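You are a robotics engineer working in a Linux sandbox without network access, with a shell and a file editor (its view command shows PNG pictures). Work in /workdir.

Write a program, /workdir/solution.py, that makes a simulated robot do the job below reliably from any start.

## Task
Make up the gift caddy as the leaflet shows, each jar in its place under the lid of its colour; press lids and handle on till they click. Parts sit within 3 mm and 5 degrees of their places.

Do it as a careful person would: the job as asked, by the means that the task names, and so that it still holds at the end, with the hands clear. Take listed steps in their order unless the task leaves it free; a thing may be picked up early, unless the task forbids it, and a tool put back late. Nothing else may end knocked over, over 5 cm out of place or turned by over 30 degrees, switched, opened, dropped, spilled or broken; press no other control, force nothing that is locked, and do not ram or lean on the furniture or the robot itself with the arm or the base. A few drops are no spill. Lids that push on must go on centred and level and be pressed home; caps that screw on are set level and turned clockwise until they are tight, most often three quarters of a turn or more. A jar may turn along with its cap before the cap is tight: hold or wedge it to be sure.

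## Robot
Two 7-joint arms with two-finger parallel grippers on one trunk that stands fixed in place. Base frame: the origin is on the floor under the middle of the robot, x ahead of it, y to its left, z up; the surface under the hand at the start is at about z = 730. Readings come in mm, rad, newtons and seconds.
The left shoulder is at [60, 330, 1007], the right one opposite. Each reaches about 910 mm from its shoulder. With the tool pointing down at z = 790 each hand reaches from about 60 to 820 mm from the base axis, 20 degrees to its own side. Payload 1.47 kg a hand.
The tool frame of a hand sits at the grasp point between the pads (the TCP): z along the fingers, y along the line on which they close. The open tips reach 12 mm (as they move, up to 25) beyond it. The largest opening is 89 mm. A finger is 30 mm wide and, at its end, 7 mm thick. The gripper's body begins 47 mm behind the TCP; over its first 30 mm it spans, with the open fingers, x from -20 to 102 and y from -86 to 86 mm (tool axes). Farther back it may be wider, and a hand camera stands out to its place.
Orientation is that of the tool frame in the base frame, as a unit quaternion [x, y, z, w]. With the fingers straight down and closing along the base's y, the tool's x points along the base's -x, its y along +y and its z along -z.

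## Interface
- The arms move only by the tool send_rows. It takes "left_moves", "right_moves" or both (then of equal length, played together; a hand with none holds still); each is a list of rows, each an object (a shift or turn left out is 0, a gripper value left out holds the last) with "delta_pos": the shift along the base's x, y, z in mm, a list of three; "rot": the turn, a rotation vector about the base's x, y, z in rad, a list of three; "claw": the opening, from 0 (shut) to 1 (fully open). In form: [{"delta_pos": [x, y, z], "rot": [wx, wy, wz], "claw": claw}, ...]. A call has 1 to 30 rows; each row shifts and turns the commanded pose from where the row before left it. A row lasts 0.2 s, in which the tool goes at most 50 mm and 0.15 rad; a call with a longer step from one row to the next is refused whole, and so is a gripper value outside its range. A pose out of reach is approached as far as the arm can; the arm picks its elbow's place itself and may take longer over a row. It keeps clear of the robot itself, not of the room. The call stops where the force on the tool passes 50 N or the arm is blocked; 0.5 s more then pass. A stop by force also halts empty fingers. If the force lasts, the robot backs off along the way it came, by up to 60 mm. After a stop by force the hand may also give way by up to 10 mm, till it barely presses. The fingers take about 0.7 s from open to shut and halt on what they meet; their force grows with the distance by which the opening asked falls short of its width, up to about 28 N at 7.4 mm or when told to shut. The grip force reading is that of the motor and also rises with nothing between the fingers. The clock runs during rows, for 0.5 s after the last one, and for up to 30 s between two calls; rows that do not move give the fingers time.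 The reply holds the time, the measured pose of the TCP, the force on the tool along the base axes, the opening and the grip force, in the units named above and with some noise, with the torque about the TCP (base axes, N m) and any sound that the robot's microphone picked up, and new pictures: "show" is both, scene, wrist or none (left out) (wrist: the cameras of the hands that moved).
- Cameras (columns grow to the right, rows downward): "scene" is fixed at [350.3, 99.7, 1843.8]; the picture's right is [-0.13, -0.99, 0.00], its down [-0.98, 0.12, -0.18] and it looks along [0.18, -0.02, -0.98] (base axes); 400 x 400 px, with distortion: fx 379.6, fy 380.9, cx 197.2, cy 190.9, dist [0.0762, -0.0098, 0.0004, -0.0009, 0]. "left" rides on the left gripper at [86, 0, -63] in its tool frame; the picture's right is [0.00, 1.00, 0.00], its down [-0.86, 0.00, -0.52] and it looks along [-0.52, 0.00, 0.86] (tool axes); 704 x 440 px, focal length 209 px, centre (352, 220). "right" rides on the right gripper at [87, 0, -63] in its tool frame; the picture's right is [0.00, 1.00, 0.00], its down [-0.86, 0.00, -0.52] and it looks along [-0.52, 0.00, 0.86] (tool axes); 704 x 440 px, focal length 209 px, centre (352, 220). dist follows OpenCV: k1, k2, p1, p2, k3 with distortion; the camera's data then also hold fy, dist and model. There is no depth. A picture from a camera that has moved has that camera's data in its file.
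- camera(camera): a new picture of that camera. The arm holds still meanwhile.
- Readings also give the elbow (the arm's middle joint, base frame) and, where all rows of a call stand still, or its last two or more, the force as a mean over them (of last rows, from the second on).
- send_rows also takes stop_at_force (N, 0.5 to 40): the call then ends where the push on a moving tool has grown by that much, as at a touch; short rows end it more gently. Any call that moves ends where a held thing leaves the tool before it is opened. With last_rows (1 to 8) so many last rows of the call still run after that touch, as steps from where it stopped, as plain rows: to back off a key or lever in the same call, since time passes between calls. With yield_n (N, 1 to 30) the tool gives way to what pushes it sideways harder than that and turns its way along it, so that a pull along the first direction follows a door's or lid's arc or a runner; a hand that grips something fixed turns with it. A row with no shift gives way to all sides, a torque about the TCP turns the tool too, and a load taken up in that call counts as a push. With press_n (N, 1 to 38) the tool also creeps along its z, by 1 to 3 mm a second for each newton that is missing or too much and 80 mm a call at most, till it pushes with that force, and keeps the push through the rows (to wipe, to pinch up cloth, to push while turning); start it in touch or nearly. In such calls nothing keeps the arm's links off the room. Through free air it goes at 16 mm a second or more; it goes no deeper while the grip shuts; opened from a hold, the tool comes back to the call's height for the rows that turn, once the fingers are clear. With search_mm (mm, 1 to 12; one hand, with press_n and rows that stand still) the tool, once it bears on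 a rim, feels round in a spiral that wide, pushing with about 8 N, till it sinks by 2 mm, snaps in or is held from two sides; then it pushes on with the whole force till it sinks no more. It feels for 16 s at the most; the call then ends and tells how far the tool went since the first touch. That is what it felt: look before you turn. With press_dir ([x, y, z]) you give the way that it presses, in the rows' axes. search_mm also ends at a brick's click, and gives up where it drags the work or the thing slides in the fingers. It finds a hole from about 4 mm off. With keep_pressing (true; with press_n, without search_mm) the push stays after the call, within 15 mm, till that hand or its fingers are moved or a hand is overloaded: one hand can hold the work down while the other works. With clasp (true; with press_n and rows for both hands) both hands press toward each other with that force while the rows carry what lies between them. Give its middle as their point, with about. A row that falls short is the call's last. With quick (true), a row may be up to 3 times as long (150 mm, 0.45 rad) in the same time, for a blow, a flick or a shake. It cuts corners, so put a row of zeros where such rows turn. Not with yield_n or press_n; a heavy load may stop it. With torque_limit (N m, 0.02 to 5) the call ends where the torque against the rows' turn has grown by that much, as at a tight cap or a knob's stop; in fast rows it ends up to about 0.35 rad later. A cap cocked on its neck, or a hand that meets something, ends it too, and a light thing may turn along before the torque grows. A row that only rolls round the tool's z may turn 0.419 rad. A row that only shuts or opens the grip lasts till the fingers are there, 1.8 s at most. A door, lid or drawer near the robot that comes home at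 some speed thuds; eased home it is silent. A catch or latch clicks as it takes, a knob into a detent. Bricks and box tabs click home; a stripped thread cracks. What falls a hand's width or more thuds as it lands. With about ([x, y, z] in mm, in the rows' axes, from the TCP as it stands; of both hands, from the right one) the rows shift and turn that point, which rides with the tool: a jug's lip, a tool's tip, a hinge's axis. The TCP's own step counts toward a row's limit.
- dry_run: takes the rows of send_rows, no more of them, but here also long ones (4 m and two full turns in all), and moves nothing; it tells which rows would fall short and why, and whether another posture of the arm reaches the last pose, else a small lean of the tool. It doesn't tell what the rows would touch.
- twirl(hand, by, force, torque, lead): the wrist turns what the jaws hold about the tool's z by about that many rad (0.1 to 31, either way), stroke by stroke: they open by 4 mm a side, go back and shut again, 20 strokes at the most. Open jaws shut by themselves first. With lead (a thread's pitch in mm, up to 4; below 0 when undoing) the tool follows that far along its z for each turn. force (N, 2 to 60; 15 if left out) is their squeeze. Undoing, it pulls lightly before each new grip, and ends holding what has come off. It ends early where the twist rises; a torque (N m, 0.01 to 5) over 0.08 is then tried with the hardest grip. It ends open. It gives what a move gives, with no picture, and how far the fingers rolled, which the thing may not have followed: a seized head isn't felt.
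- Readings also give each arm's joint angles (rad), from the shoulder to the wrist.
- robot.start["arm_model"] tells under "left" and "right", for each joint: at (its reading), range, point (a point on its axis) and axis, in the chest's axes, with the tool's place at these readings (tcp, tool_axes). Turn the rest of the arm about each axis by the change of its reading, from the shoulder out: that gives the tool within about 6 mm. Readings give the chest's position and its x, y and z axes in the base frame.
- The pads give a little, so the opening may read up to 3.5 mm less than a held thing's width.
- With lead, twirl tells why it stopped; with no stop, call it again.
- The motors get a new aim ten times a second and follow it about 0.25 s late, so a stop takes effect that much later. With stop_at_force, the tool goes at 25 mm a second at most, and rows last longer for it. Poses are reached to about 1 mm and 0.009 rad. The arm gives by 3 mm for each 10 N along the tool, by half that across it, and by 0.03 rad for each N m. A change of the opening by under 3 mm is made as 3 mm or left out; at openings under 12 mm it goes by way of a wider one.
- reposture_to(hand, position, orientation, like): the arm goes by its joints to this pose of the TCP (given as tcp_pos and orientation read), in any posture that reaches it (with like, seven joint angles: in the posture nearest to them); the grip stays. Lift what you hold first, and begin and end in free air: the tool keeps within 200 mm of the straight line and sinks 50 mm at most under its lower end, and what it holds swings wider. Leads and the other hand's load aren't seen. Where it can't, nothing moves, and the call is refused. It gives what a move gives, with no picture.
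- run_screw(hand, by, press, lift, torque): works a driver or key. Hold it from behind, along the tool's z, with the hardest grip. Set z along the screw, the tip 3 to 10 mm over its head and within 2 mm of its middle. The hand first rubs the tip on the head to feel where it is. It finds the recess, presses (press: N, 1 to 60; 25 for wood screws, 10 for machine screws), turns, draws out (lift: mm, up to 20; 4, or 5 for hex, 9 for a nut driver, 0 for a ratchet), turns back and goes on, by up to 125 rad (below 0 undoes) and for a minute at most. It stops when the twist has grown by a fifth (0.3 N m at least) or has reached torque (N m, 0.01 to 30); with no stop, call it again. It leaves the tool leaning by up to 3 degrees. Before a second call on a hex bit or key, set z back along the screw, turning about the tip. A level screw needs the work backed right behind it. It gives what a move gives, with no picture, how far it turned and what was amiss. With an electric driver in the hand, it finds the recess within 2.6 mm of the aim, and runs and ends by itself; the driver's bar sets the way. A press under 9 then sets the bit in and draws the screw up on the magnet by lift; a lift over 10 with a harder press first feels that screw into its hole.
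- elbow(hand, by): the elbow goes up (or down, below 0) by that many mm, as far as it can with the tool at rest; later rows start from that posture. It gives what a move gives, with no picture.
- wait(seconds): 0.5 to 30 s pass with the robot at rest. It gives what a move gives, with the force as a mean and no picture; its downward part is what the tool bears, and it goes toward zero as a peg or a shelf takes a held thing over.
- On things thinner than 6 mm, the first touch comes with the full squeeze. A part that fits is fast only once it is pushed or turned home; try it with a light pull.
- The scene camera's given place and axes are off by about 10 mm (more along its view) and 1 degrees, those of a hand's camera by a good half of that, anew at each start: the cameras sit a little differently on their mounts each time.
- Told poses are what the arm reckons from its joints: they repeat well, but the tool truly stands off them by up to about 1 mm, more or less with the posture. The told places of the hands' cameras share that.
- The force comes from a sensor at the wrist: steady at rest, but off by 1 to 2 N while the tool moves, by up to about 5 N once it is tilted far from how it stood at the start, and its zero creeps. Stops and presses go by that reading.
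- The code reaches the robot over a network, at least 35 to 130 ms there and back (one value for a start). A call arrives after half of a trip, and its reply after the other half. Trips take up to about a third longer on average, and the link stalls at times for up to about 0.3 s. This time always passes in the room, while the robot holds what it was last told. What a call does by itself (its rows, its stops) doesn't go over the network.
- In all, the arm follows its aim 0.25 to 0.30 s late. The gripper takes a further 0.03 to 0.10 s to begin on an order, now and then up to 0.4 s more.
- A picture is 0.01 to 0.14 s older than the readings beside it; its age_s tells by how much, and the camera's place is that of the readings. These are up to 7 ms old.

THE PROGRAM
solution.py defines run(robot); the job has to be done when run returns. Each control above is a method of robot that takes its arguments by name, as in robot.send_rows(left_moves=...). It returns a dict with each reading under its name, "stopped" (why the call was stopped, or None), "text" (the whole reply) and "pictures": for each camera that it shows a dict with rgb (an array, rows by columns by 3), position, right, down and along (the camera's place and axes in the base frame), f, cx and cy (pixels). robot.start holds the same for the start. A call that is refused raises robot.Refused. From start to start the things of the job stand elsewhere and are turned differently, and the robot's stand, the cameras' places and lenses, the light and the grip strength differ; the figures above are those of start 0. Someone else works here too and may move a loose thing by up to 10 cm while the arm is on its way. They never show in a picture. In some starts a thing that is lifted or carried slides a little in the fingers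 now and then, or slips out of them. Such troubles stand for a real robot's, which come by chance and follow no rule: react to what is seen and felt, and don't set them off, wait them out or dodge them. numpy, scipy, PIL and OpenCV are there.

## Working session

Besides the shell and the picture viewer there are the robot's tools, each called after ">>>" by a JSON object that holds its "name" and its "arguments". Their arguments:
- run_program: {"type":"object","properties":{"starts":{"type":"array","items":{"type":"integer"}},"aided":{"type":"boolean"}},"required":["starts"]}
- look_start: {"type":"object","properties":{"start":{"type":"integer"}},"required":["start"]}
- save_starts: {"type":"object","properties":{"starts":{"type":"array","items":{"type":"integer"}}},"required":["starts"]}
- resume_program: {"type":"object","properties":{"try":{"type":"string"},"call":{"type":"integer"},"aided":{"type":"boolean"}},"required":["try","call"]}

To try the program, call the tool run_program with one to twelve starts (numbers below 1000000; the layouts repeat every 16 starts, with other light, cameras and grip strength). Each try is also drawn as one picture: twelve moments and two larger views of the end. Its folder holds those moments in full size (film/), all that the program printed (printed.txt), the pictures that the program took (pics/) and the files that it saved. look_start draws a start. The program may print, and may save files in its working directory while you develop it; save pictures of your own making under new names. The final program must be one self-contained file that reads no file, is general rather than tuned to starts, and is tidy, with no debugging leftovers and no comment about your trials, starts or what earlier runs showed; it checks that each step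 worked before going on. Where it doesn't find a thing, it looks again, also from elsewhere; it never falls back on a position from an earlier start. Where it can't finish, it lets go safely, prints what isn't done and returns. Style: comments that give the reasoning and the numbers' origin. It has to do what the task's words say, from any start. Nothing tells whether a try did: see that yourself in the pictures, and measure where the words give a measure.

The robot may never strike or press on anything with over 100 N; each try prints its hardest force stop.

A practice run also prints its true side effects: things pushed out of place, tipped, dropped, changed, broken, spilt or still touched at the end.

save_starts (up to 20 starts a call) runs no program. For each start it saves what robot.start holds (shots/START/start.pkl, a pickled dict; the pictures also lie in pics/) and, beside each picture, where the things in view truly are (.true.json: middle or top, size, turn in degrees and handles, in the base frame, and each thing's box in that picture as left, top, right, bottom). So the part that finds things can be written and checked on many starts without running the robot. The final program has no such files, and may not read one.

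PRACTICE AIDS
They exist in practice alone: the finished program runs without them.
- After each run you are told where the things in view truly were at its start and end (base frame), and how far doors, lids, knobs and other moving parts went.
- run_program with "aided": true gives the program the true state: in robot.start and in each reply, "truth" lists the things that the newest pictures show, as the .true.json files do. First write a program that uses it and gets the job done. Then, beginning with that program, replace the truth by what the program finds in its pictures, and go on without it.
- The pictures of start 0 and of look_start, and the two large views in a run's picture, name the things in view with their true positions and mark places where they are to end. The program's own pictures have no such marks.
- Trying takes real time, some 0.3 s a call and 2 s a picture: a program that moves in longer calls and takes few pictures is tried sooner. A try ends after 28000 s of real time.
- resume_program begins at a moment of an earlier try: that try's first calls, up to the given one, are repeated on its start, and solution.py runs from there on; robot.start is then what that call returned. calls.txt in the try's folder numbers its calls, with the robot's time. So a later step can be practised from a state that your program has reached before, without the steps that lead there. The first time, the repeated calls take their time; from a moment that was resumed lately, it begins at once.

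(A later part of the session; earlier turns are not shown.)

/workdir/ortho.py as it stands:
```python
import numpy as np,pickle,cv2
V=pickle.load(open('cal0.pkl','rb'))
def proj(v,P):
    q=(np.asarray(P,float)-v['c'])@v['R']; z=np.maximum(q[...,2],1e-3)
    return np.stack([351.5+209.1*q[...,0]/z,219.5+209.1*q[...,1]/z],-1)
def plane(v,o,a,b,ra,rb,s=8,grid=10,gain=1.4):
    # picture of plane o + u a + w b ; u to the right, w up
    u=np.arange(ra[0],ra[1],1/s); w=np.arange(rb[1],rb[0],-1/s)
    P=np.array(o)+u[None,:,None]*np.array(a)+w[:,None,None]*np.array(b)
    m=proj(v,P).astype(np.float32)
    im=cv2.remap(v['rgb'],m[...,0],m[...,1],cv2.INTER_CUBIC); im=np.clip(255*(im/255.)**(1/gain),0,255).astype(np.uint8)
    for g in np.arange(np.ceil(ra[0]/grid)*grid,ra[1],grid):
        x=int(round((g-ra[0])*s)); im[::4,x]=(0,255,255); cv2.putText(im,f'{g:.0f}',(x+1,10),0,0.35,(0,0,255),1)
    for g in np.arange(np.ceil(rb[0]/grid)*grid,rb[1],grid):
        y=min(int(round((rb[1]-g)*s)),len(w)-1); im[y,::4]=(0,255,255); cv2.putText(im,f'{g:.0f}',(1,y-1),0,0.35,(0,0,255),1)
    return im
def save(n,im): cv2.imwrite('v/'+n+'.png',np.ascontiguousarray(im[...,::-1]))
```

>>> {"name": "run_program", "arguments": {"starts": [3,4,5,6,7,8,9,10,11,12,13,14], "aided": true}}

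```text
start 3: the program ran to its end; ended at 46 s after 33 calls; force stops 0; side effects: none; picture: runs/011_start3/film.png
truly, at the start (base frame, mm): gift caddy middle [713.0, 96.0, 753.0], turned -91.0 degrees; long divider middle [590.0, 80.0, 754.0], turned -90.0 degrees; short divider middle [510.0, 80.0, 754.0], turned -90.0 degrees; short divider middle [550.0, 80.0, 754.0], turned -90.0 degrees; red cracker jar middle [891.0, 326.0, 765.0], turned 104.0 degrees; yellow cracker jar middle [447.0, 117.0, 765.0], turned -30.0 degrees; green cracker jar middle [578.0, 252.0, 765.0], turned -165.0 degrees; pink cracker jar middle [475.0, 241.0, 765.0], turned -175.0 degrees; blue cracker jar middle [713.0, 400.0, 765.0], turned -92.0 degrees; orange cracker jar middle [486.0, 381.0, 765.0], turned -46.0 degrees; gift card middle [810.0, 325.0, 768.0], turned -90.0 degrees; red jar lid middle [353.0, -148.0, 737.0], turned 5.0 degrees; yellow jar lid middle [455.0, -99.0, 737.0], turned -161.0 degrees; green jar lid middle [428.0, 24.0, 737.0], turned -127.0 degrees; pink jar lid middle [640.0, -353.0, 737.0], turned -21.0 degrees; blue jar lid middle [614.0, -119.0, 737.0], turned -86.0 degrees
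truly, at the end (base frame, mm): gift caddy middle [713.0, 96.0, 753.0], turned -91.0 degrees; long divider middle [590.0, 80.0, 754.0], turned -90.0 degrees; short divider middle [510.0, 80.0, 754.0], turned -90.0 degrees; short divider middle [550.0, 80.0, 754.0], turned -90.0 degrees; red cracker jar middle [891.0, 326.0, 765.0], turned 104.0 degrees; yellow cracker jar middle [447.0, 117.0, 765.0], turned -30.0 degrees; green cracker jar middle [578.0, 252.0, 765.0], turned -165.0 degrees; pink cracker jar middle [475.0, 241.0, 765.0], turned -175.0 degrees; blue cracker jar middle [713.0, 400.0, 765.0], turned -92.0 degrees; orange cracker jar middle [486.0, 381.0, 765.0], turned -46.0 degrees; gift card middle [810.0, 325.0, 768.0], turned -90.0 degrees; red jar lid middle [353.0, -148.0, 737.0], turned 5.0 degrees; yellow jar lid middle [455.0, -99.0, 737.0], turned -161.0 degrees; green jar lid middle [428.0, 24.0, 737.0], turned -127.0 degrees; pink jar lid middle [640.0, -353.0, 737.0], turned -21.0 degrees; blue jar lid middle [614.0, -119.0, 737.0], turned -86.0 degrees
cpu 0

start 4: the program ran to its end; ended at 49 s after 33 calls; force stops 0; side effects: none; picture: runs/011_start4/film.png
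truly, at the start (base frame, mm): gift caddy middle [720.0, 28.0, 753.0], turned -90.0 degrees; long divider middle [590.0, 30.0, 754.0], turned -90.0 degrees; short divider middle [510.0, 30.0, 754.0], turned -90.0 degrees; short divider middle [550.0, 30.0, 754.0], turned -90.0 degrees; red cracker jar middle [747.0, 245.0, 765.0], turned 90.0 degrees; yellow cracker jar middle [650.0, 224.0, 765.0], turned -166.0 degrees; green cracker jar middle [694.0, 361.0, 765.0], turned 23.0 degrees; pink cracker jar middle [420.0, 126.0, 765.0], turned -140.0 degrees; blue cracker jar middle [603.0, 333.0, 765.0], turned 117.0 degrees; orange cracker jar middle [457.0, 234.0, 765.0], turned 142.0 degrees; gift card middle [810.0, 275.0, 768.0], turned -90.0 degrees; red jar lid middle [429.0, 14.0, 737.0], turned 160.0 degrees; yellow jar lid middle [760.0, -206.0, 737.0], turned -22.0 degrees; green jar lid middle [516.0, -142.0, 737.0], turned -119.0 degrees; pink jar lid middle [341.0, -133.0, 737.0], turned -175.0 degrees; blue jar lid middle [672.0, -172.0, 737.0], turned 78.0 degrees
truly, at the end (base frame, mm): gift caddy middle [720.0, 28.0, 753.0], turned -90.0 degrees; long divider middle [590.0, 30.0, 754.0], turned -90.0 degrees; short divider middle [510.0, 30.0, 754.0], turned -90.0 degrees; short divider middle [550.0, 30.0, 754.0], turned -90.0 degrees; red cracker jar middle [747.0, 245.0, 765.0], turned 90.0 degrees; yellow cracker jar middle [650.0, 224.0, 765.0], turned -166.0 degrees; green cracker jar middle [694.0, 361.0, 765.0], turned 23.0 degrees; pink cracker jar middle [420.0, 126.0, 765.0], turned -140.0 degrees; blue cracker jar middle [603.0, 333.0, 765.0], turned 117.0 degrees; orange cracker jar middle [457.0, 234.0, 765.0], turned 142.0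 degrees; gift card middle [810.0, 275.0, 768.0], turned -90.0 degrees; red jar lid middle [429.0, 14.0, 737.0], turned 160.0 degrees; yellow jar lid middle [760.0, -206.0, 737.0], turned -22.0 degrees; green jar lid middle [516.0, -142.0, 737.0], turned -119.0 degrees; pink jar lid middle [341.0, -133.0, 737.0], turned -175.0 degrees; blue jar lid middle [672.0, -172.0, 737.0], turned 78.0 degrees
cpu 0

start 5: the program ran to its end; ended at 50 s after 33 calls; force stops 0; side effects: none; picture: runs/011_start5/film.png
truly, at the start (base frame, mm): gift caddy middle [716.0, 76.0, 753.0], turned -89.0 degrees; long divider middle [590.0, 80.0, 754.0], turned -90.0 degrees; short divider middle [510.0, 80.0, 754.0], turned -90.0 degrees; short divider middle [550.0, 80.0, 754.0], turned -90.0 degrees; red cracker jar middle [858.0, 431.0, 765.0], turned -74.0 degrees; yellow cracker jar middle [725.0, 421.0, 765.0], turned -144.0 degrees; green cracker jar middle [386.0, 355.0, 765.0], turned -164.0 degrees; pink cracker jar middle [629.0, 298.0, 765.0], turned -15.0 degrees; blue cracker jar middle [539.0, 262.0, 765.0], turned 118.0 degrees; orange cracker jar middle [520.0, 437.0, 765.0], turned -63.0 degrees; gift card middle [810.0, 325.0, 768.0], turned -90.0 degrees; red jar lid middle [408.0, -163.0, 737.0], turned -160.0 degrees; yellow jar lid middle [433.0, 27.0, 737.0], turned 90.0 degrees; green jar lid middle [694.0, -107.0, 737.0], turned 178.0 degrees; pink jar lid middle [592.0, -122.0, 737.0], turned -103.0 degrees; blue jar lid middle [874.0, -142.0, 737.0], turned 26.0 degrees
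truly, at the end (base frame, mm): gift caddy middle [716.0, 76.0, 753.0], turned -89.0 degrees; long divider middle [590.0, 80.0, 754.0], turned -90.0 degrees; short divider middle [510.0, 80.0, 754.0], turned -90.0 degrees; short divider middle [550.0, 80.0, 754.0], turned -90.0 degrees; red cracker jar middle [858.0, 431.0, 765.0], turned -74.0 degrees; yellow cracker jar middle [725.0, 421.0, 765.0], turned -144.0 degrees; green cracker jar middle [386.0, 355.0, 765.0], turned -164.0 degrees; pink cracker jar middle [629.0, 298.0, 765.0], turned -15.0 degrees; blue cracker jar middle [539.0, 262.0, 765.0], turned 118.0 degrees; orange cracker jar middle [520.0, 437.0, 765.0], turned -63.0 degrees; gift card middle [810.0, 325.0, 768.0], turned -90.0 degrees; red jar lid middle [408.0, -163.0, 737.0], turned -160.0 degrees; yellow jar lid middle [433.0, 27.0, 737.0], turned 90.0 degrees; green jar lid middle [694.0, -107.0, 737.0], turned 178.0 degrees; pink jar lid middle [592.0, -122.0, 737.0], turned -103.0 degrees; blue jar lid middle [874.0, -142.0, 737.0], turned 26.0 degrees
cpu 0

start 6: the program ran to its end; ended at 47 s after 33 calls; force stops 0; side effects: none; picture: runs/011_start6/film.png
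truly, at the start (base frame, mm): gift caddy middle [735.0, 73.0, 753.0], turned -101.0 degrees; long divider middle [590.0, 80.0, 754.0], turned -90.0 degrees; short divider middle [510.0, 80.0, 754.0], turned -90.0 degrees; short divider middle [550.0, 80.0, 754.0], turned -90.0 degrees; red cracker jar middle [744.0, 431.0, 765.0], turned 136.0 degrees; yellow cracker jar middle [444.0, 419.0, 765.0], turned -30.0 degrees; green cracker jar middle [928.0, 368.0, 765.0], turned -70.0 degrees; pink cracker jar middle [446.0, 277.0, 765.0], turned 62.0 degrees; blue cracker jar middle [685.0, 289.0, 765.0], turned -120.0 degrees; orange cracker jar middle [538.0, 451.0, 765.0], turned -163.0 degrees; gift card middle [810.0, 325.0, 768.0], turned -90.0 degrees; red jar lid middle [723.0, -157.0, 737.0], turned 45.0 degrees; yellow jar lid middle [359.0, -149.0, 737.0], turned -102.0 degrees; green jar lid middle [381.0, 89.0, 737.0], turned -79.0 degrees; pink jar lid middle [499.0, -214.0, 737.0], turned 156.0 degrees; blue jar lid middle [593.0, -172.0, 737.0], turned 49.0 degrees
truly, at the end (base frame, mm): gift caddy middle [735.0, 73.0, 753.0], turned -101.0 degrees; long divider middle [590.0, 80.0, 754.0], turned -90.0 degrees; short divider middle [510.0, 80.0, 754.0], turned -90.0 degrees; short divider middle [550.0, 80.0, 754.0], turned -90.0 degrees; red cracker jar middle [744.0, 431.0, 765.0], turned 136.0 degrees; yellow cracker jar middle [444.0, 419.0, 765.0], turned -30.0 degrees; green cracker jar middle [928.0, 368.0, 765.0], turned -70.0 degrees; pink cracker jar middle [446.0, 277.0, 765.0], turned 62.0 degrees; blue cracker jar middle [685.0, 289.0, 765.0], turned -120.0 degrees; orange cracker jar middle [538.0, 451.0, 765.0], turned -163.0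 degrees; gift card middle [810.0, 325.0, 768.0], turned -90.0 degrees; red jar lid middle [723.0, -157.0, 737.0], turned 45.0 degrees; yellow jar lid middle [359.0, -149.0, 737.0], turned -102.0 degrees; green jar lid middle [381.0, 89.0, 737.0], turned -79.0 degrees; pink jar lid middle [499.0, -214.0, 737.0], turned 156.0 degrees; blue jar lid middle [593.0, -172.0, 737.0], turned 49.0 degrees
cpu 0

start 7: the program ran to its end; ended at 49 s after 33 calls; force stops 0; side effects: none; picture: runs/011_start7/film.png
truly, at the start (base frame, mm): gift caddy middle [700.0, 83.0, 753.0], turned -96.0 degrees; long divider middle [590.0, 80.0, 754.0], turned -90.0 degrees; short divider middle [510.0, 80.0, 754.0], turned -90.0 degrees; short divider middle [550.0, 80.0, 754.0], turned -90.0 degrees; red cracker jar middle [864.0, 458.0, 765.0], turned 160.0 degrees; yellow cracker jar middle [541.0, 260.0, 765.0], turned -174.0 degrees; green cracker jar middle [680.0, 339.0, 765.0], turned -125.0 degrees; pink cracker jar middle [400.0, 126.0, 765.0], turned 169.0 degrees; blue cracker jar middle [571.0, 351.0, 765.0], turned -151.0 degrees; orange cracker jar middle [454.0, 290.0, 765.0], turned 171.0 degrees; gift card middle [810.0, 325.0, 768.0], turned -90.0 degrees; red jar lid middle [399.0, -79.0, 737.0], turned -95.0 degrees; yellow jar lid middle [457.0, -198.0, 737.0], turned 22.0 degrees; green jar lid middle [505.0, -98.0, 737.0], turned 51.0 degrees; pink jar lid middle [806.0, -129.0, 737.0], turned 115.0 degrees; blue jar lid middle [716.0, -106.0, 737.0], turned -94.0 degrees
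truly, at the end (base frame, mm): gift caddy middle [700.0, 83.0, 753.0], turned -96.0 degrees; long divider middle [590.0, 80.0, 754.0], turned -90.0 degrees; short divider middle [510.0, 80.0, 754.0], turned -90.0 degrees; short divider middle [550.0, 80.0, 754.0], turned -90.0 degrees; red cracker jar middle [864.0, 458.0, 765.0], turned 160.0 degrees; yellow cracker jar middle [541.0, 260.0, 765.0], turned -174.0 degrees; green cracker jar middle [680.0, 339.0, 765.0], turned -125.0 degrees; pink cracker jar middle [400.0, 126.0, 765.0], turned 169.0 degrees; blue cracker jar middle [571.0, 351.0, 765.0], turned -151.0 degrees; orange cracker jar middle [454.0, 290.0, 765.0], turned 171.0 degrees; gift card middle [810.0, 325.0, 768.0], turned -90.0 degrees; red jar lid middle [399.0, -79.0, 737.0], turned -95.0 degrees; yellow jar lid middle [457.0, -198.0, 737.0], turned 22.0 degrees; green jar lid middle [505.0, -98.0, 737.0], turned 51.0 degrees; pink jar lid middle [806.0, -129.0, 737.0], turned 115.0 degrees; blue jar lid middle [716.0, -106.0, 737.0], turned -94.0 degrees
cpu 0

start 8: the program ran to its end; ended at 47 s after 33 calls; force stops 0; side effects: none; picture: runs/011_start8/film.png
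truly, at the start (base frame, mm): gift caddy middle [734.0, 100.0, 753.0], turned -92.0 degrees; long divider middle [590.0, 80.0, 754.0], turned -90.0 degrees; short divider middle [510.0, 80.0, 754.0], turned -90.0 degrees; short divider middle [550.0, 80.0, 754.0], turned -90.0 degrees; red cracker jar middle [889.0, 402.0, 765.0], turned -137.0 degrees; yellow cracker jar middle [399.0, 158.0, 765.0], turned 164.0 degrees; green cracker jar middle [631.0, 436.0, 765.0], turned -26.0 degrees; pink cracker jar middle [572.0, 254.0, 765.0], turned 169.0 degrees; blue cracker jar middle [461.0, 344.0, 765.0], turned 160.0 degrees; orange cracker jar middle [680.0, 310.0, 765.0], turned -126.0 degrees; gift card middle [810.0, 325.0, 768.0], turned -90.0 degrees; red jar lid middle [517.0, -90.0, 737.0], turned 31.0 degrees; yellow jar lid middle [636.0, -184.0, 737.0], turned -102.0 degrees; green jar lid middle [721.0, -169.0, 737.0], turned 91.0 degrees; pink jar lid middle [395.0, 27.0, 737.0], turned -55.0 degrees; blue jar lid middle [817.0, -145.0, 737.0], turned 59.0 degrees
truly, at the end (base frame, mm): gift caddy middle [734.0, 100.0, 753.0], turned -92.0 degrees; long divider middle [590.0, 80.0, 754.0], turned -90.0 degrees; short divider middle [510.0, 80.0, 754.0], turned -90.0 degrees; short divider middle [550.0, 80.0, 754.0], turned -90.0 degrees; red cracker jar middle [889.0, 402.0, 765.0], turned -137.0 degrees; yellow cracker jar middle [399.0, 158.0, 765.0], turned 164.0 degrees; green cracker jar middle [631.0, 436.0, 765.0], turned -26.0 degrees; pink cracker jar middle [572.0, 254.0, 765.0], turned 169.0 degrees; blue cracker jar middle [461.0, 344.0, 765.0], turned 160.0 degrees; orange cracker jar middle [680.0, 310.0, 765.0], turned -126.0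 degrees; gift card middle [810.0, 325.0, 768.0], turned -90.0 degrees; red jar lid middle [517.0, -90.0, 737.0], turned 31.0 degrees; yellow jar lid middle [636.0, -184.0, 737.0], turned -102.0 degrees; green jar lid middle [721.0, -169.0, 737.0], turned 91.0 degrees; pink jar lid middle [395.0, 27.0, 737.0], turned -55.0 degrees; blue jar lid middle [817.0, -145.0, 737.0], turned 59.0 degrees
cpu 0

start 9: the program ran to its end; ended at 46 s after 33 calls; force stops 0; side effects: none; picture: runs/011_start9/film.png
truly, at the start (base frame, mm): gift caddy middle [737.0, 179.0, 753.0], turned -97.0 degrees; long divider middle [590.0, 180.0, 754.0], turned -90.0 degrees; short divider middle [510.0, 180.0, 754.0], turned -90.0 degrees; short divider middle [550.0, 180.0, 754.0], turned -90.0 degrees; red cracker jar middle [397.0, 261.0, 765.0], turned 0.0 degrees; yellow cracker jar middle [710.0, 534.0, 765.0], turned 124.0 degrees; green cracker jar middle [859.0, 512.0, 765.0], turned 79.0 degrees; pink cracker jar middle [577.0, 481.0, 765.0], turned 89.0 degrees; blue cracker jar middle [520.0, 363.0, 765.0], turned -21.0 degrees; orange cracker jar middle [689.0, 382.0, 765.0], turned -6.0 degrees; gift card middle [810.0, 425.0, 768.0], turned -90.0 degrees; red jar lid middle [563.0, -35.0, 737.0], turned 126.0 degrees; yellow jar lid middle [827.0, -58.0, 737.0], turned 18.0 degrees; green jar lid middle [537.0, 58.0, 737.0], turned -107.0 degrees; pink jar lid middle [370.0, 106.0, 737.0], turned 13.0 degrees; blue jar lid middle [695.0, -24.0, 737.0], turned -94.0 degrees
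truly, at the end (base frame, mm): gift caddy middle [737.0, 179.0, 753.0], turned -97.0 degrees; long divider middle [590.0, 180.0, 754.0], turned -90.0 degrees; short divider middle [510.0, 180.0, 754.0], turned -90.0 degrees; short divider middle [550.0, 180.0, 754.0], turned -90.0 degrees; red cracker jar middle [397.0, 261.0, 765.0], turned 0.0 degrees; yellow cracker jar middle [710.0, 534.0, 765.0], turned 124.0 degrees; green cracker jar middle [859.0, 512.0, 765.0], turned 79.0 degrees; pink cracker jar middle [577.0, 481.0, 765.0], turned 89.0 degrees; blue cracker jar middle [520.0, 363.0, 765.0], turned -21.0 degrees; orange cracker jar middle [689.0, 382.0, 765.0], turned -6.0 degrees; gift card middle [810.0, 425.0, 768.0], turned -90.0 degrees; red jar lid middle [563.0, -35.0, 737.0], turned 126.0 degrees; yellow jar lid middle [827.0, -58.0, 737.0], turned 18.0 degrees; green jar lid middle [537.0, 58.0, 737.0], turned -107.0 degrees; pink jar lid middle [370.0, 106.0, 737.0], turned 13.0 degrees; blue jar lid middle [695.0, -24.0, 737.0], turned -94.0 degrees
cpu 0

start 10: the program ran to its end; ended at 47 s after 33 calls; force stops 0; side effects: none; picture: runs/011_start10/film.png
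truly, at the start (base frame, mm): gift caddy middle [716.0, 80.0, 753.0], turned -90.0 degrees; long divider middle [590.0, 80.0, 754.0], turned -90.0 degrees; short divider middle [510.0, 80.0, 754.0], turned -90.0 degrees; short divider middle [550.0, 80.0, 754.0], turned -90.0 degrees; red cracker jar middle [738.0, 269.0, 765.0], turned -142.0 degrees; yellow cracker jar middle [705.0, 433.0, 765.0], turned -54.0 degrees; green cracker jar middle [882.0, 439.0, 765.0], turned 31.0 degrees; pink cracker jar middle [548.0, 372.0, 765.0], turned 120.0 degrees; blue cracker jar middle [451.0, 433.0, 765.0], turned 26.0 degrees; orange cracker jar middle [382.0, 155.0, 765.0], turned 13.0 degrees; gift card middle [810.0, 325.0, 768.0], turned -90.0 degrees; red jar lid middle [407.0, -86.0, 737.0], turned -165.0 degrees; yellow jar lid middle [753.0, -155.0, 737.0], turned 104.0 degrees; green jar lid middle [434.0, 6.0, 737.0], turned -84.0 degrees; pink jar lid middle [655.0, -119.0, 737.0], turned -88.0 degrees; blue jar lid middle [555.0, -162.0, 737.0], turned -159.0 degrees
truly, at the end (base frame, mm): gift caddy middle [716.0, 80.0, 753.0], turned -90.0 degrees; long divider middle [590.0, 80.0, 754.0], turned -90.0 degrees; short divider middle [510.0, 80.0, 754.0], turned -90.0 degrees; short divider middle [550.0, 80.0, 754.0], turned -90.0 degrees; red cracker jar middle [738.0, 269.0, 765.0], turned -142.0 degrees; yellow cracker jar middle [705.0, 433.0, 765.0], turned -54.0 degrees; pink cracker jar middle [548.0, 372.0, 765.0], turned 120.0 degrees; blue cracker jar middle [451.0, 433.0, 765.0], turned 26.0 degrees; orange cracker jar middle [382.0, 155.0, 765.0], turned 13.0 degrees; red jar lid middle [407.0, -86.0, 737.0], turned -165.0 degrees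; yellow jar lid middle [753.0, -155.0, 737.0], turned 104.0 degrees; green jar lid middle [434.0, 6.0, 737.0], turned -84.0 degrees; pink jar lid middle [655.0, -119.0, 737.0], turned -88.0 degrees; blue jar lid middle [555.0, -162.0, 737.0], turned -159.0 degrees; orange jar lid middle [452.0, -259.0, 737.0], turned -63.0 degrees; carrying handle middle [660.0, -290.0, 806.0], turned 0.0 degrees
cpu 0

start 11: the program ran to its end; ended at 46 s after 33 calls; force stops 0; side effects: none; picture: runs/011_start11/film.png
truly, at the start (base frame, mm): gift caddy middle [725.0, 120.0, 753.0], turned -80.0 degrees; long divider middle [590.0, 130.0, 754.0], turned -90.0 degrees; short divider middle [510.0, 130.0, 754.0], turned -90.0 degrees; short divider middle [550.0, 130.0, 754.0], turned -90.0 degrees; red cracker jar middle [553.0, 287.0, 765.0], turned 68.0 degrees; yellow cracker jar middle [423.0, 244.0, 765.0], turned 3.0 degrees; green cracker jar middle [787.0, 517.0, 765.0], turned 150.0 degrees; pink cracker jar middle [604.0, 466.0, 765.0], turned 106.0 degrees; blue cracker jar middle [562.0, 382.0, 765.0], turned -111.0 degrees; orange cracker jar middle [382.0, 350.0, 765.0], turned -29.0 degrees; gift card middle [810.0, 375.0, 768.0], turned -90.0 degrees; red jar lid middle [561.0, -161.0, 737.0], turned -93.0 degrees; yellow jar lid middle [564.0, -70.0, 737.0], turned 153.0 degrees; green jar lid middle [378.0, -108.0, 737.0], turned -171.0 degrees; pink jar lid middle [419.0, 106.0, 737.0], turned 166.0 degrees; blue jar lid middle [843.0, -91.0, 737.0], turned 175.0 degrees
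truly, at the end (base frame, mm): gift caddy middle [725.0, 120.0, 753.0], turned -80.0 degrees; long divider middle [590.0, 130.0, 754.0], turned -90.0 degrees; short divider middle [510.0, 130.0, 754.0], turned -90.0 degrees; short divider middle [550.0, 130.0, 754.0], turned -90.0 degrees; red cracker jar middle [553.0, 287.0, 765.0], turned 68.0 degrees; yellow cracker jar middle [423.0, 244.0, 765.0], turned 3.0 degrees; green cracker jar middle [787.0, 517.0, 765.0], turned 150.0 degrees; pink cracker jar middle [604.0, 466.0, 765.0], turned 106.0 degrees; blue cracker jar middle [562.0, 382.0, 765.0], turned -111.0 degrees; orange cracker jar middle [382.0, 350.0, 765.0], turned -29.0 degrees; gift card middle [810.0, 375.0, 768.0], turned -90.0 degrees; red jar lid middle [561.0, -161.0, 737.0], turned -93.0 degrees; yellow jar lid middle [564.0, -70.0, 737.0], turned 153.0 degrees; green jar lid middle [378.0, -108.0, 737.0], turned -171.0 degrees; pink jar lid middle [419.0, 106.0, 737.0], turned 166.0 degrees; blue jar lid middle [843.0, -91.0, 737.0], turned 175.0 degrees
cpu 0

start 12: the program ran to its end; ended at 49 s after 33 calls; force stops 0; side effects: none; picture: runs/011_start12/film.png
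truly, at the start (base frame, mm): gift caddy middle [733.0, 85.0, 753.0], turned -96.0 degrees; long divider middle [590.0, 80.0, 754.0], turned -90.0 degrees; short divider middle [510.0, 80.0, 754.0], turned -90.0 degrees; short divider middle [550.0, 80.0, 754.0], turned -90.0 degrees; red cracker jar middle [712.0, 303.0, 765.0], turned -167.0 degrees; yellow cracker jar middle [450.0, 312.0, 765.0], turned -145.0 degrees; green cracker jar middle [784.0, 411.0, 765.0], turned 126.0 degrees; pink cracker jar middle [530.0, 210.0, 765.0], turned 67.0 degrees; blue cracker jar middle [574.0, 298.0, 765.0], turned -85.0 degrees; orange cracker jar middle [621.0, 405.0, 765.0], turned -119.0 degrees; gift card middle [810.0, 325.0, 768.0], turned -90.0 degrees; red jar lid middle [372.0, 31.0, 737.0], turned 52.0 degrees; yellow jar lid middle [737.0, -133.0, 737.0], turned 112.0 degrees; green jar lid middle [563.0, -89.0, 737.0], turned -108.0 degrees; pink jar lid middle [433.0, -116.0, 737.0], turned -53.0 degrees; blue jar lid middle [645.0, -146.0, 737.0], turned -91.0 degrees
truly, at the end (base frame, mm): gift caddy middle [733.0, 85.0, 753.0], turned -96.0 degrees; long divider middle [590.0, 80.0, 754.0], turned -90.0 degrees; short divider middle [510.0, 80.0, 754.0], turned -90.0 degrees; short divider middle [550.0, 80.0, 754.0], turned -90.0 degrees; red cracker jar middle [712.0, 303.0, 765.0], turned -167.0 degrees; yellow cracker jar middle [450.0, 312.0, 765.0], turned -145.0 degrees; green cracker jar middle [784.0, 411.0, 765.0], turned 126.0 degrees; pink cracker jar middle [530.0, 210.0, 765.0], turned 67.0 degrees; blue cracker jar middle [574.0, 298.0, 765.0], turned -85.0 degrees; orange cracker jar middle [621.0, 405.0, 765.0], turned -119.0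 degrees; gift card middle [810.0, 325.0, 768.0], turned -90.0 degrees; red jar lid middle [372.0, 31.0, 737.0], turned 52.0 degrees; yellow jar lid middle [737.0, -133.0, 737.0], turned 112.0 degrees; green jar lid middle [563.0, -89.0, 737.0], turned -108.0 degrees; pink jar lid middle [433.0, -116.0, 737.0], turned -53.0 degrees; blue jar lid middle [645.0, -146.0, 737.0], turned -91.0 degrees
cpu 0

start 13: the program ran to its end; ended at 48 s after 33 calls; force stops 0; side effects: none; picture: runs/011_start13/film.png
truly, at the start (base frame, mm): gift caddy middle [738.0, 155.0, 753.0], turned -97.0 degrees; long divider middle [590.0, 130.0, 754.0], turned -90.0 degrees; short divider middle [510.0, 130.0, 754.0], turned -90.0 degrees; short divider middle [550.0, 130.0, 754.0], turned -90.0 degrees; red cracker jar middle [746.0, 390.0, 765.0], turned -150.0 degrees; yellow cracker jar middle [653.0, 508.0, 765.0], turned -56.0 degrees; green cracker jar middle [893.0, 452.0, 765.0], turned 14.0 degrees; pink cracker jar middle [495.0, 448.0, 765.0], turned 44.0 degrees; blue cracker jar middle [658.0, 350.0, 765.0], turned 74.0 degrees; orange cracker jar middle [452.0, 248.0, 765.0], turned -175.0 degrees; gift card middle [810.0, 375.0, 768.0], turned -90.0 degrees; red jar lid middle [717.0, -40.0, 737.0], turned 14.0 degrees; yellow jar lid middle [783.0, -158.0, 737.0], turned 165.0 degrees; green jar lid middle [612.0, -153.0, 737.0], turned -109.0 degrees; pink jar lid middle [386.0, -52.0, 737.0], turned 114.0 degrees; blue jar lid middle [600.0, -311.0, 737.0], turned -88.0 degrees
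truly, at the end (base frame, mm): gift caddy middle [738.0, 155.0, 753.0], turned -97.0 degrees; long divider middle [590.0, 130.0, 754.0], turned -90.0 degrees; short divider middle [510.0, 130.0, 754.0], turned -90.0 degrees; short divider middle [550.0, 130.0, 754.0], turned -90.0 degrees; red cracker jar middle [746.0, 390.0, 765.0], turned -150.0 degrees; yellow cracker jar middle [653.0, 508.0, 765.0], turned -56.0 degrees; green cracker jar middle [893.0, 452.0, 765.0], turned 14.0 degrees; pink cracker jar middle [495.0, 448.0, 765.0], turned 44.0 degrees; blue cracker jar middle [658.0, 350.0, 765.0], turned 74.0 degrees; orange cracker jar middle [452.0, 248.0, 765.0], turned -175.0 degrees; gift card middle [810.0, 375.0, 768.0], turned -90.0 degrees; red jar lid middle [717.0, -40.0, 737.0], turned 14.0 degrees; yellow jar lid middle [783.0, -158.0, 737.0], turned 165.0 degrees; green jar lid middle [612.0, -153.0, 737.0], turned -109.0 degrees; pink jar lid middle [386.0, -52.0, 737.0], turned 114.0 degrees; blue jar lid middle [600.0, -311.0, 737.0], turned -88.0 degrees
cpu 0

start 14: the program ran to its end; ended at 47 s after 33 calls; force stops 0; side effects: none; picture: runs/011_start14/film.png
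truly, at the start (base frame, mm): gift caddy middle [733.0, 122.0, 753.0], turned -105.0 degrees; long divider middle [590.0, 80.0, 754.0], turned -90.0 degrees; short divider middle [510.0, 80.0, 754.0], turned -90.0 degrees; short divider middle [550.0, 80.0, 754.0], turned -90.0 degrees; red cracker jar middle [573.0, 292.0, 765.0], turned 87.0 degrees; yellow cracker jar middle [536.0, 431.0, 765.0], turned -161.0 degrees; green cracker jar middle [754.0, 421.0, 765.0], turned 136.0 degrees; pink cracker jar middle [411.0, 224.0, 765.0], turned 113.0 degrees; blue cracker jar middle [656.0, 367.0, 765.0], turned 68.0 degrees; orange cracker jar middle [445.0, 325.0, 765.0], turned 159.0 degrees; gift card middle [810.0, 325.0, 768.0], turned -90.0 degrees; red jar lid middle [396.0, -126.0, 737.0], turned -172.0 degrees; yellow jar lid middle [721.0, -210.0, 737.0], turned -84.0 degrees; green jar lid middle [426.0, 43.0, 737.0], turned 0.0 degrees; pink jar lid middle [781.0, -112.0, 737.0], turned -133.0 degrees; blue jar lid middle [885.0, -198.0, 737.0], turned -55.0 degrees
truly, at the end (base frame, mm): gift caddy middle [733.0, 122.0, 753.0], turned -105.0 degrees; long divider middle [590.0, 80.0, 754.0], turned -90.0 degrees; short divider middle [510.0, 80.0, 754.0], turned -90.0 degrees; short divider middle [550.0, 80.0, 754.0], turned -90.0 degrees; red cracker jar middle [573.0, 292.0, 765.0], turned 87.0 degrees; yellow cracker jar middle [536.0, 431.0, 765.0], turned -161.0 degrees; green cracker jar middle [754.0, 421.0, 765.0], turned 136.0 degrees; pink cracker jar middle [411.0, 224.0, 765.0], turned 113.0 degrees; blue cracker jar middle [656.0, 367.0, 765.0], turned 68.0 degrees; orange cracker jar middle [445.0, 325.0, 765.0], turned 159.0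 degrees; gift card middle [810.0, 325.0, 768.0], turned -90.0 degrees; red jar lid middle [396.0, -126.0, 737.0], turned -172.0 degrees; yellow jar lid middle [721.0, -210.0, 737.0], turned -84.0 degrees; green jar lid middle [426.0, 43.0, 737.0], turned 0.0 degrees; pink jar lid middle [781.0, -112.0, 737.0], turned -133.0 degrees; blue jar lid middle [885.0, -198.0, 737.0], turned -55.0 degrees
cpu 0
```

```bash
cd /workdir && cat > t_shape.py <<'E'
import numpy as np,cv2,pickle
from ortho import *
def facing(v,c):
    d=np.array(c)-v['c']; d[2]=0; d/=np.linalg.norm(d); return np.array([d[1],-d[0],0]),d
ims=[]
for n,c in (('l_jar04',None),('l_jar14',None)):
    v=V[n]; print(n,v['c'],v['R'][:,2])
    best=sorted([(742,268),(538,293),(659,391),(633,262),(431,234),(491,425)],key=lambda p:np.linalg.norm(proj(v,[*p,765])-[352,180]))[:2]
    for p in best:
        a,d=facing(v,[*p,0]); 
        # unwrap the near half of the cylinder
        ang=np.radians(np.arange(-100,100,0.5)); z=np.arange(815,720,-1/5)
        P=np.array([*p,0.])+27*(np.sin(ang)[None,:,None]*a-np.cos(ang)[None,:,None]*d)+z[:,None,None]*np.array([0,0,1])
        m=proj(v,P).astype(np.float32); im=cv2.remap(v['rgb'],m[...,0],m[...,1],cv2.INTER_CUBIC); im=(255*(im/255.)**.75).astype(np.uint8)
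        for g in range(730,811,10):
            y=int((815-g)*5); im[y,::6]=(0,255,255); cv2.putText(im,str(g-730),(1,y-1),0,.35,(0,0,255))
        ims.append(im)
A=np.hstack(ims)
B=np.hstack([plane(V[n],[660,-290,0],[1,0,0],[0,0,1],(-150,150),(720,890),s=2.66,grid=20)[:, :800] for n in ('r_h04','r_h14')])
B=cv2.copyMakeBorder(B,0,0,0,1600-B.shape[1],0)
save('a',np.vstack([A,B]))
for n in V:
    if '_h' in n or 'card' in n or 'rack' in n: print(n,V[n]['c'].round())
E
python t_shape.py
```

```text
l_jar04 [739.2789015  390.44303683 909.1272815 ] [-0.51367018  0.01320852 -0.85788606]
l_jar14 [618.76563973 293.063432   909.91776051] [-0.51495257  0.01238438 -0.85712921]
l_rack3 [454.  79. 898.]
l_card3 [679. 322. 902.]
l_rack04 [549. 166. 908.]
l_rack14 [635.  80. 907.]
l_rack24 [551.  -7. 908.]
l_card04 [759. 239. 909.]
l_card14 [811. 326. 942.]
r_handle3 [ 532. -311. 1011.]
r_handle23 [ 598. -159.  988.]
r_h04 [ 698. -309. 1017.]
r_h14 [ 650. -207. 1004.]
r_h24 [ 721. -238. 1007.]
r_h34 [ 651. -414. 1004.]
```

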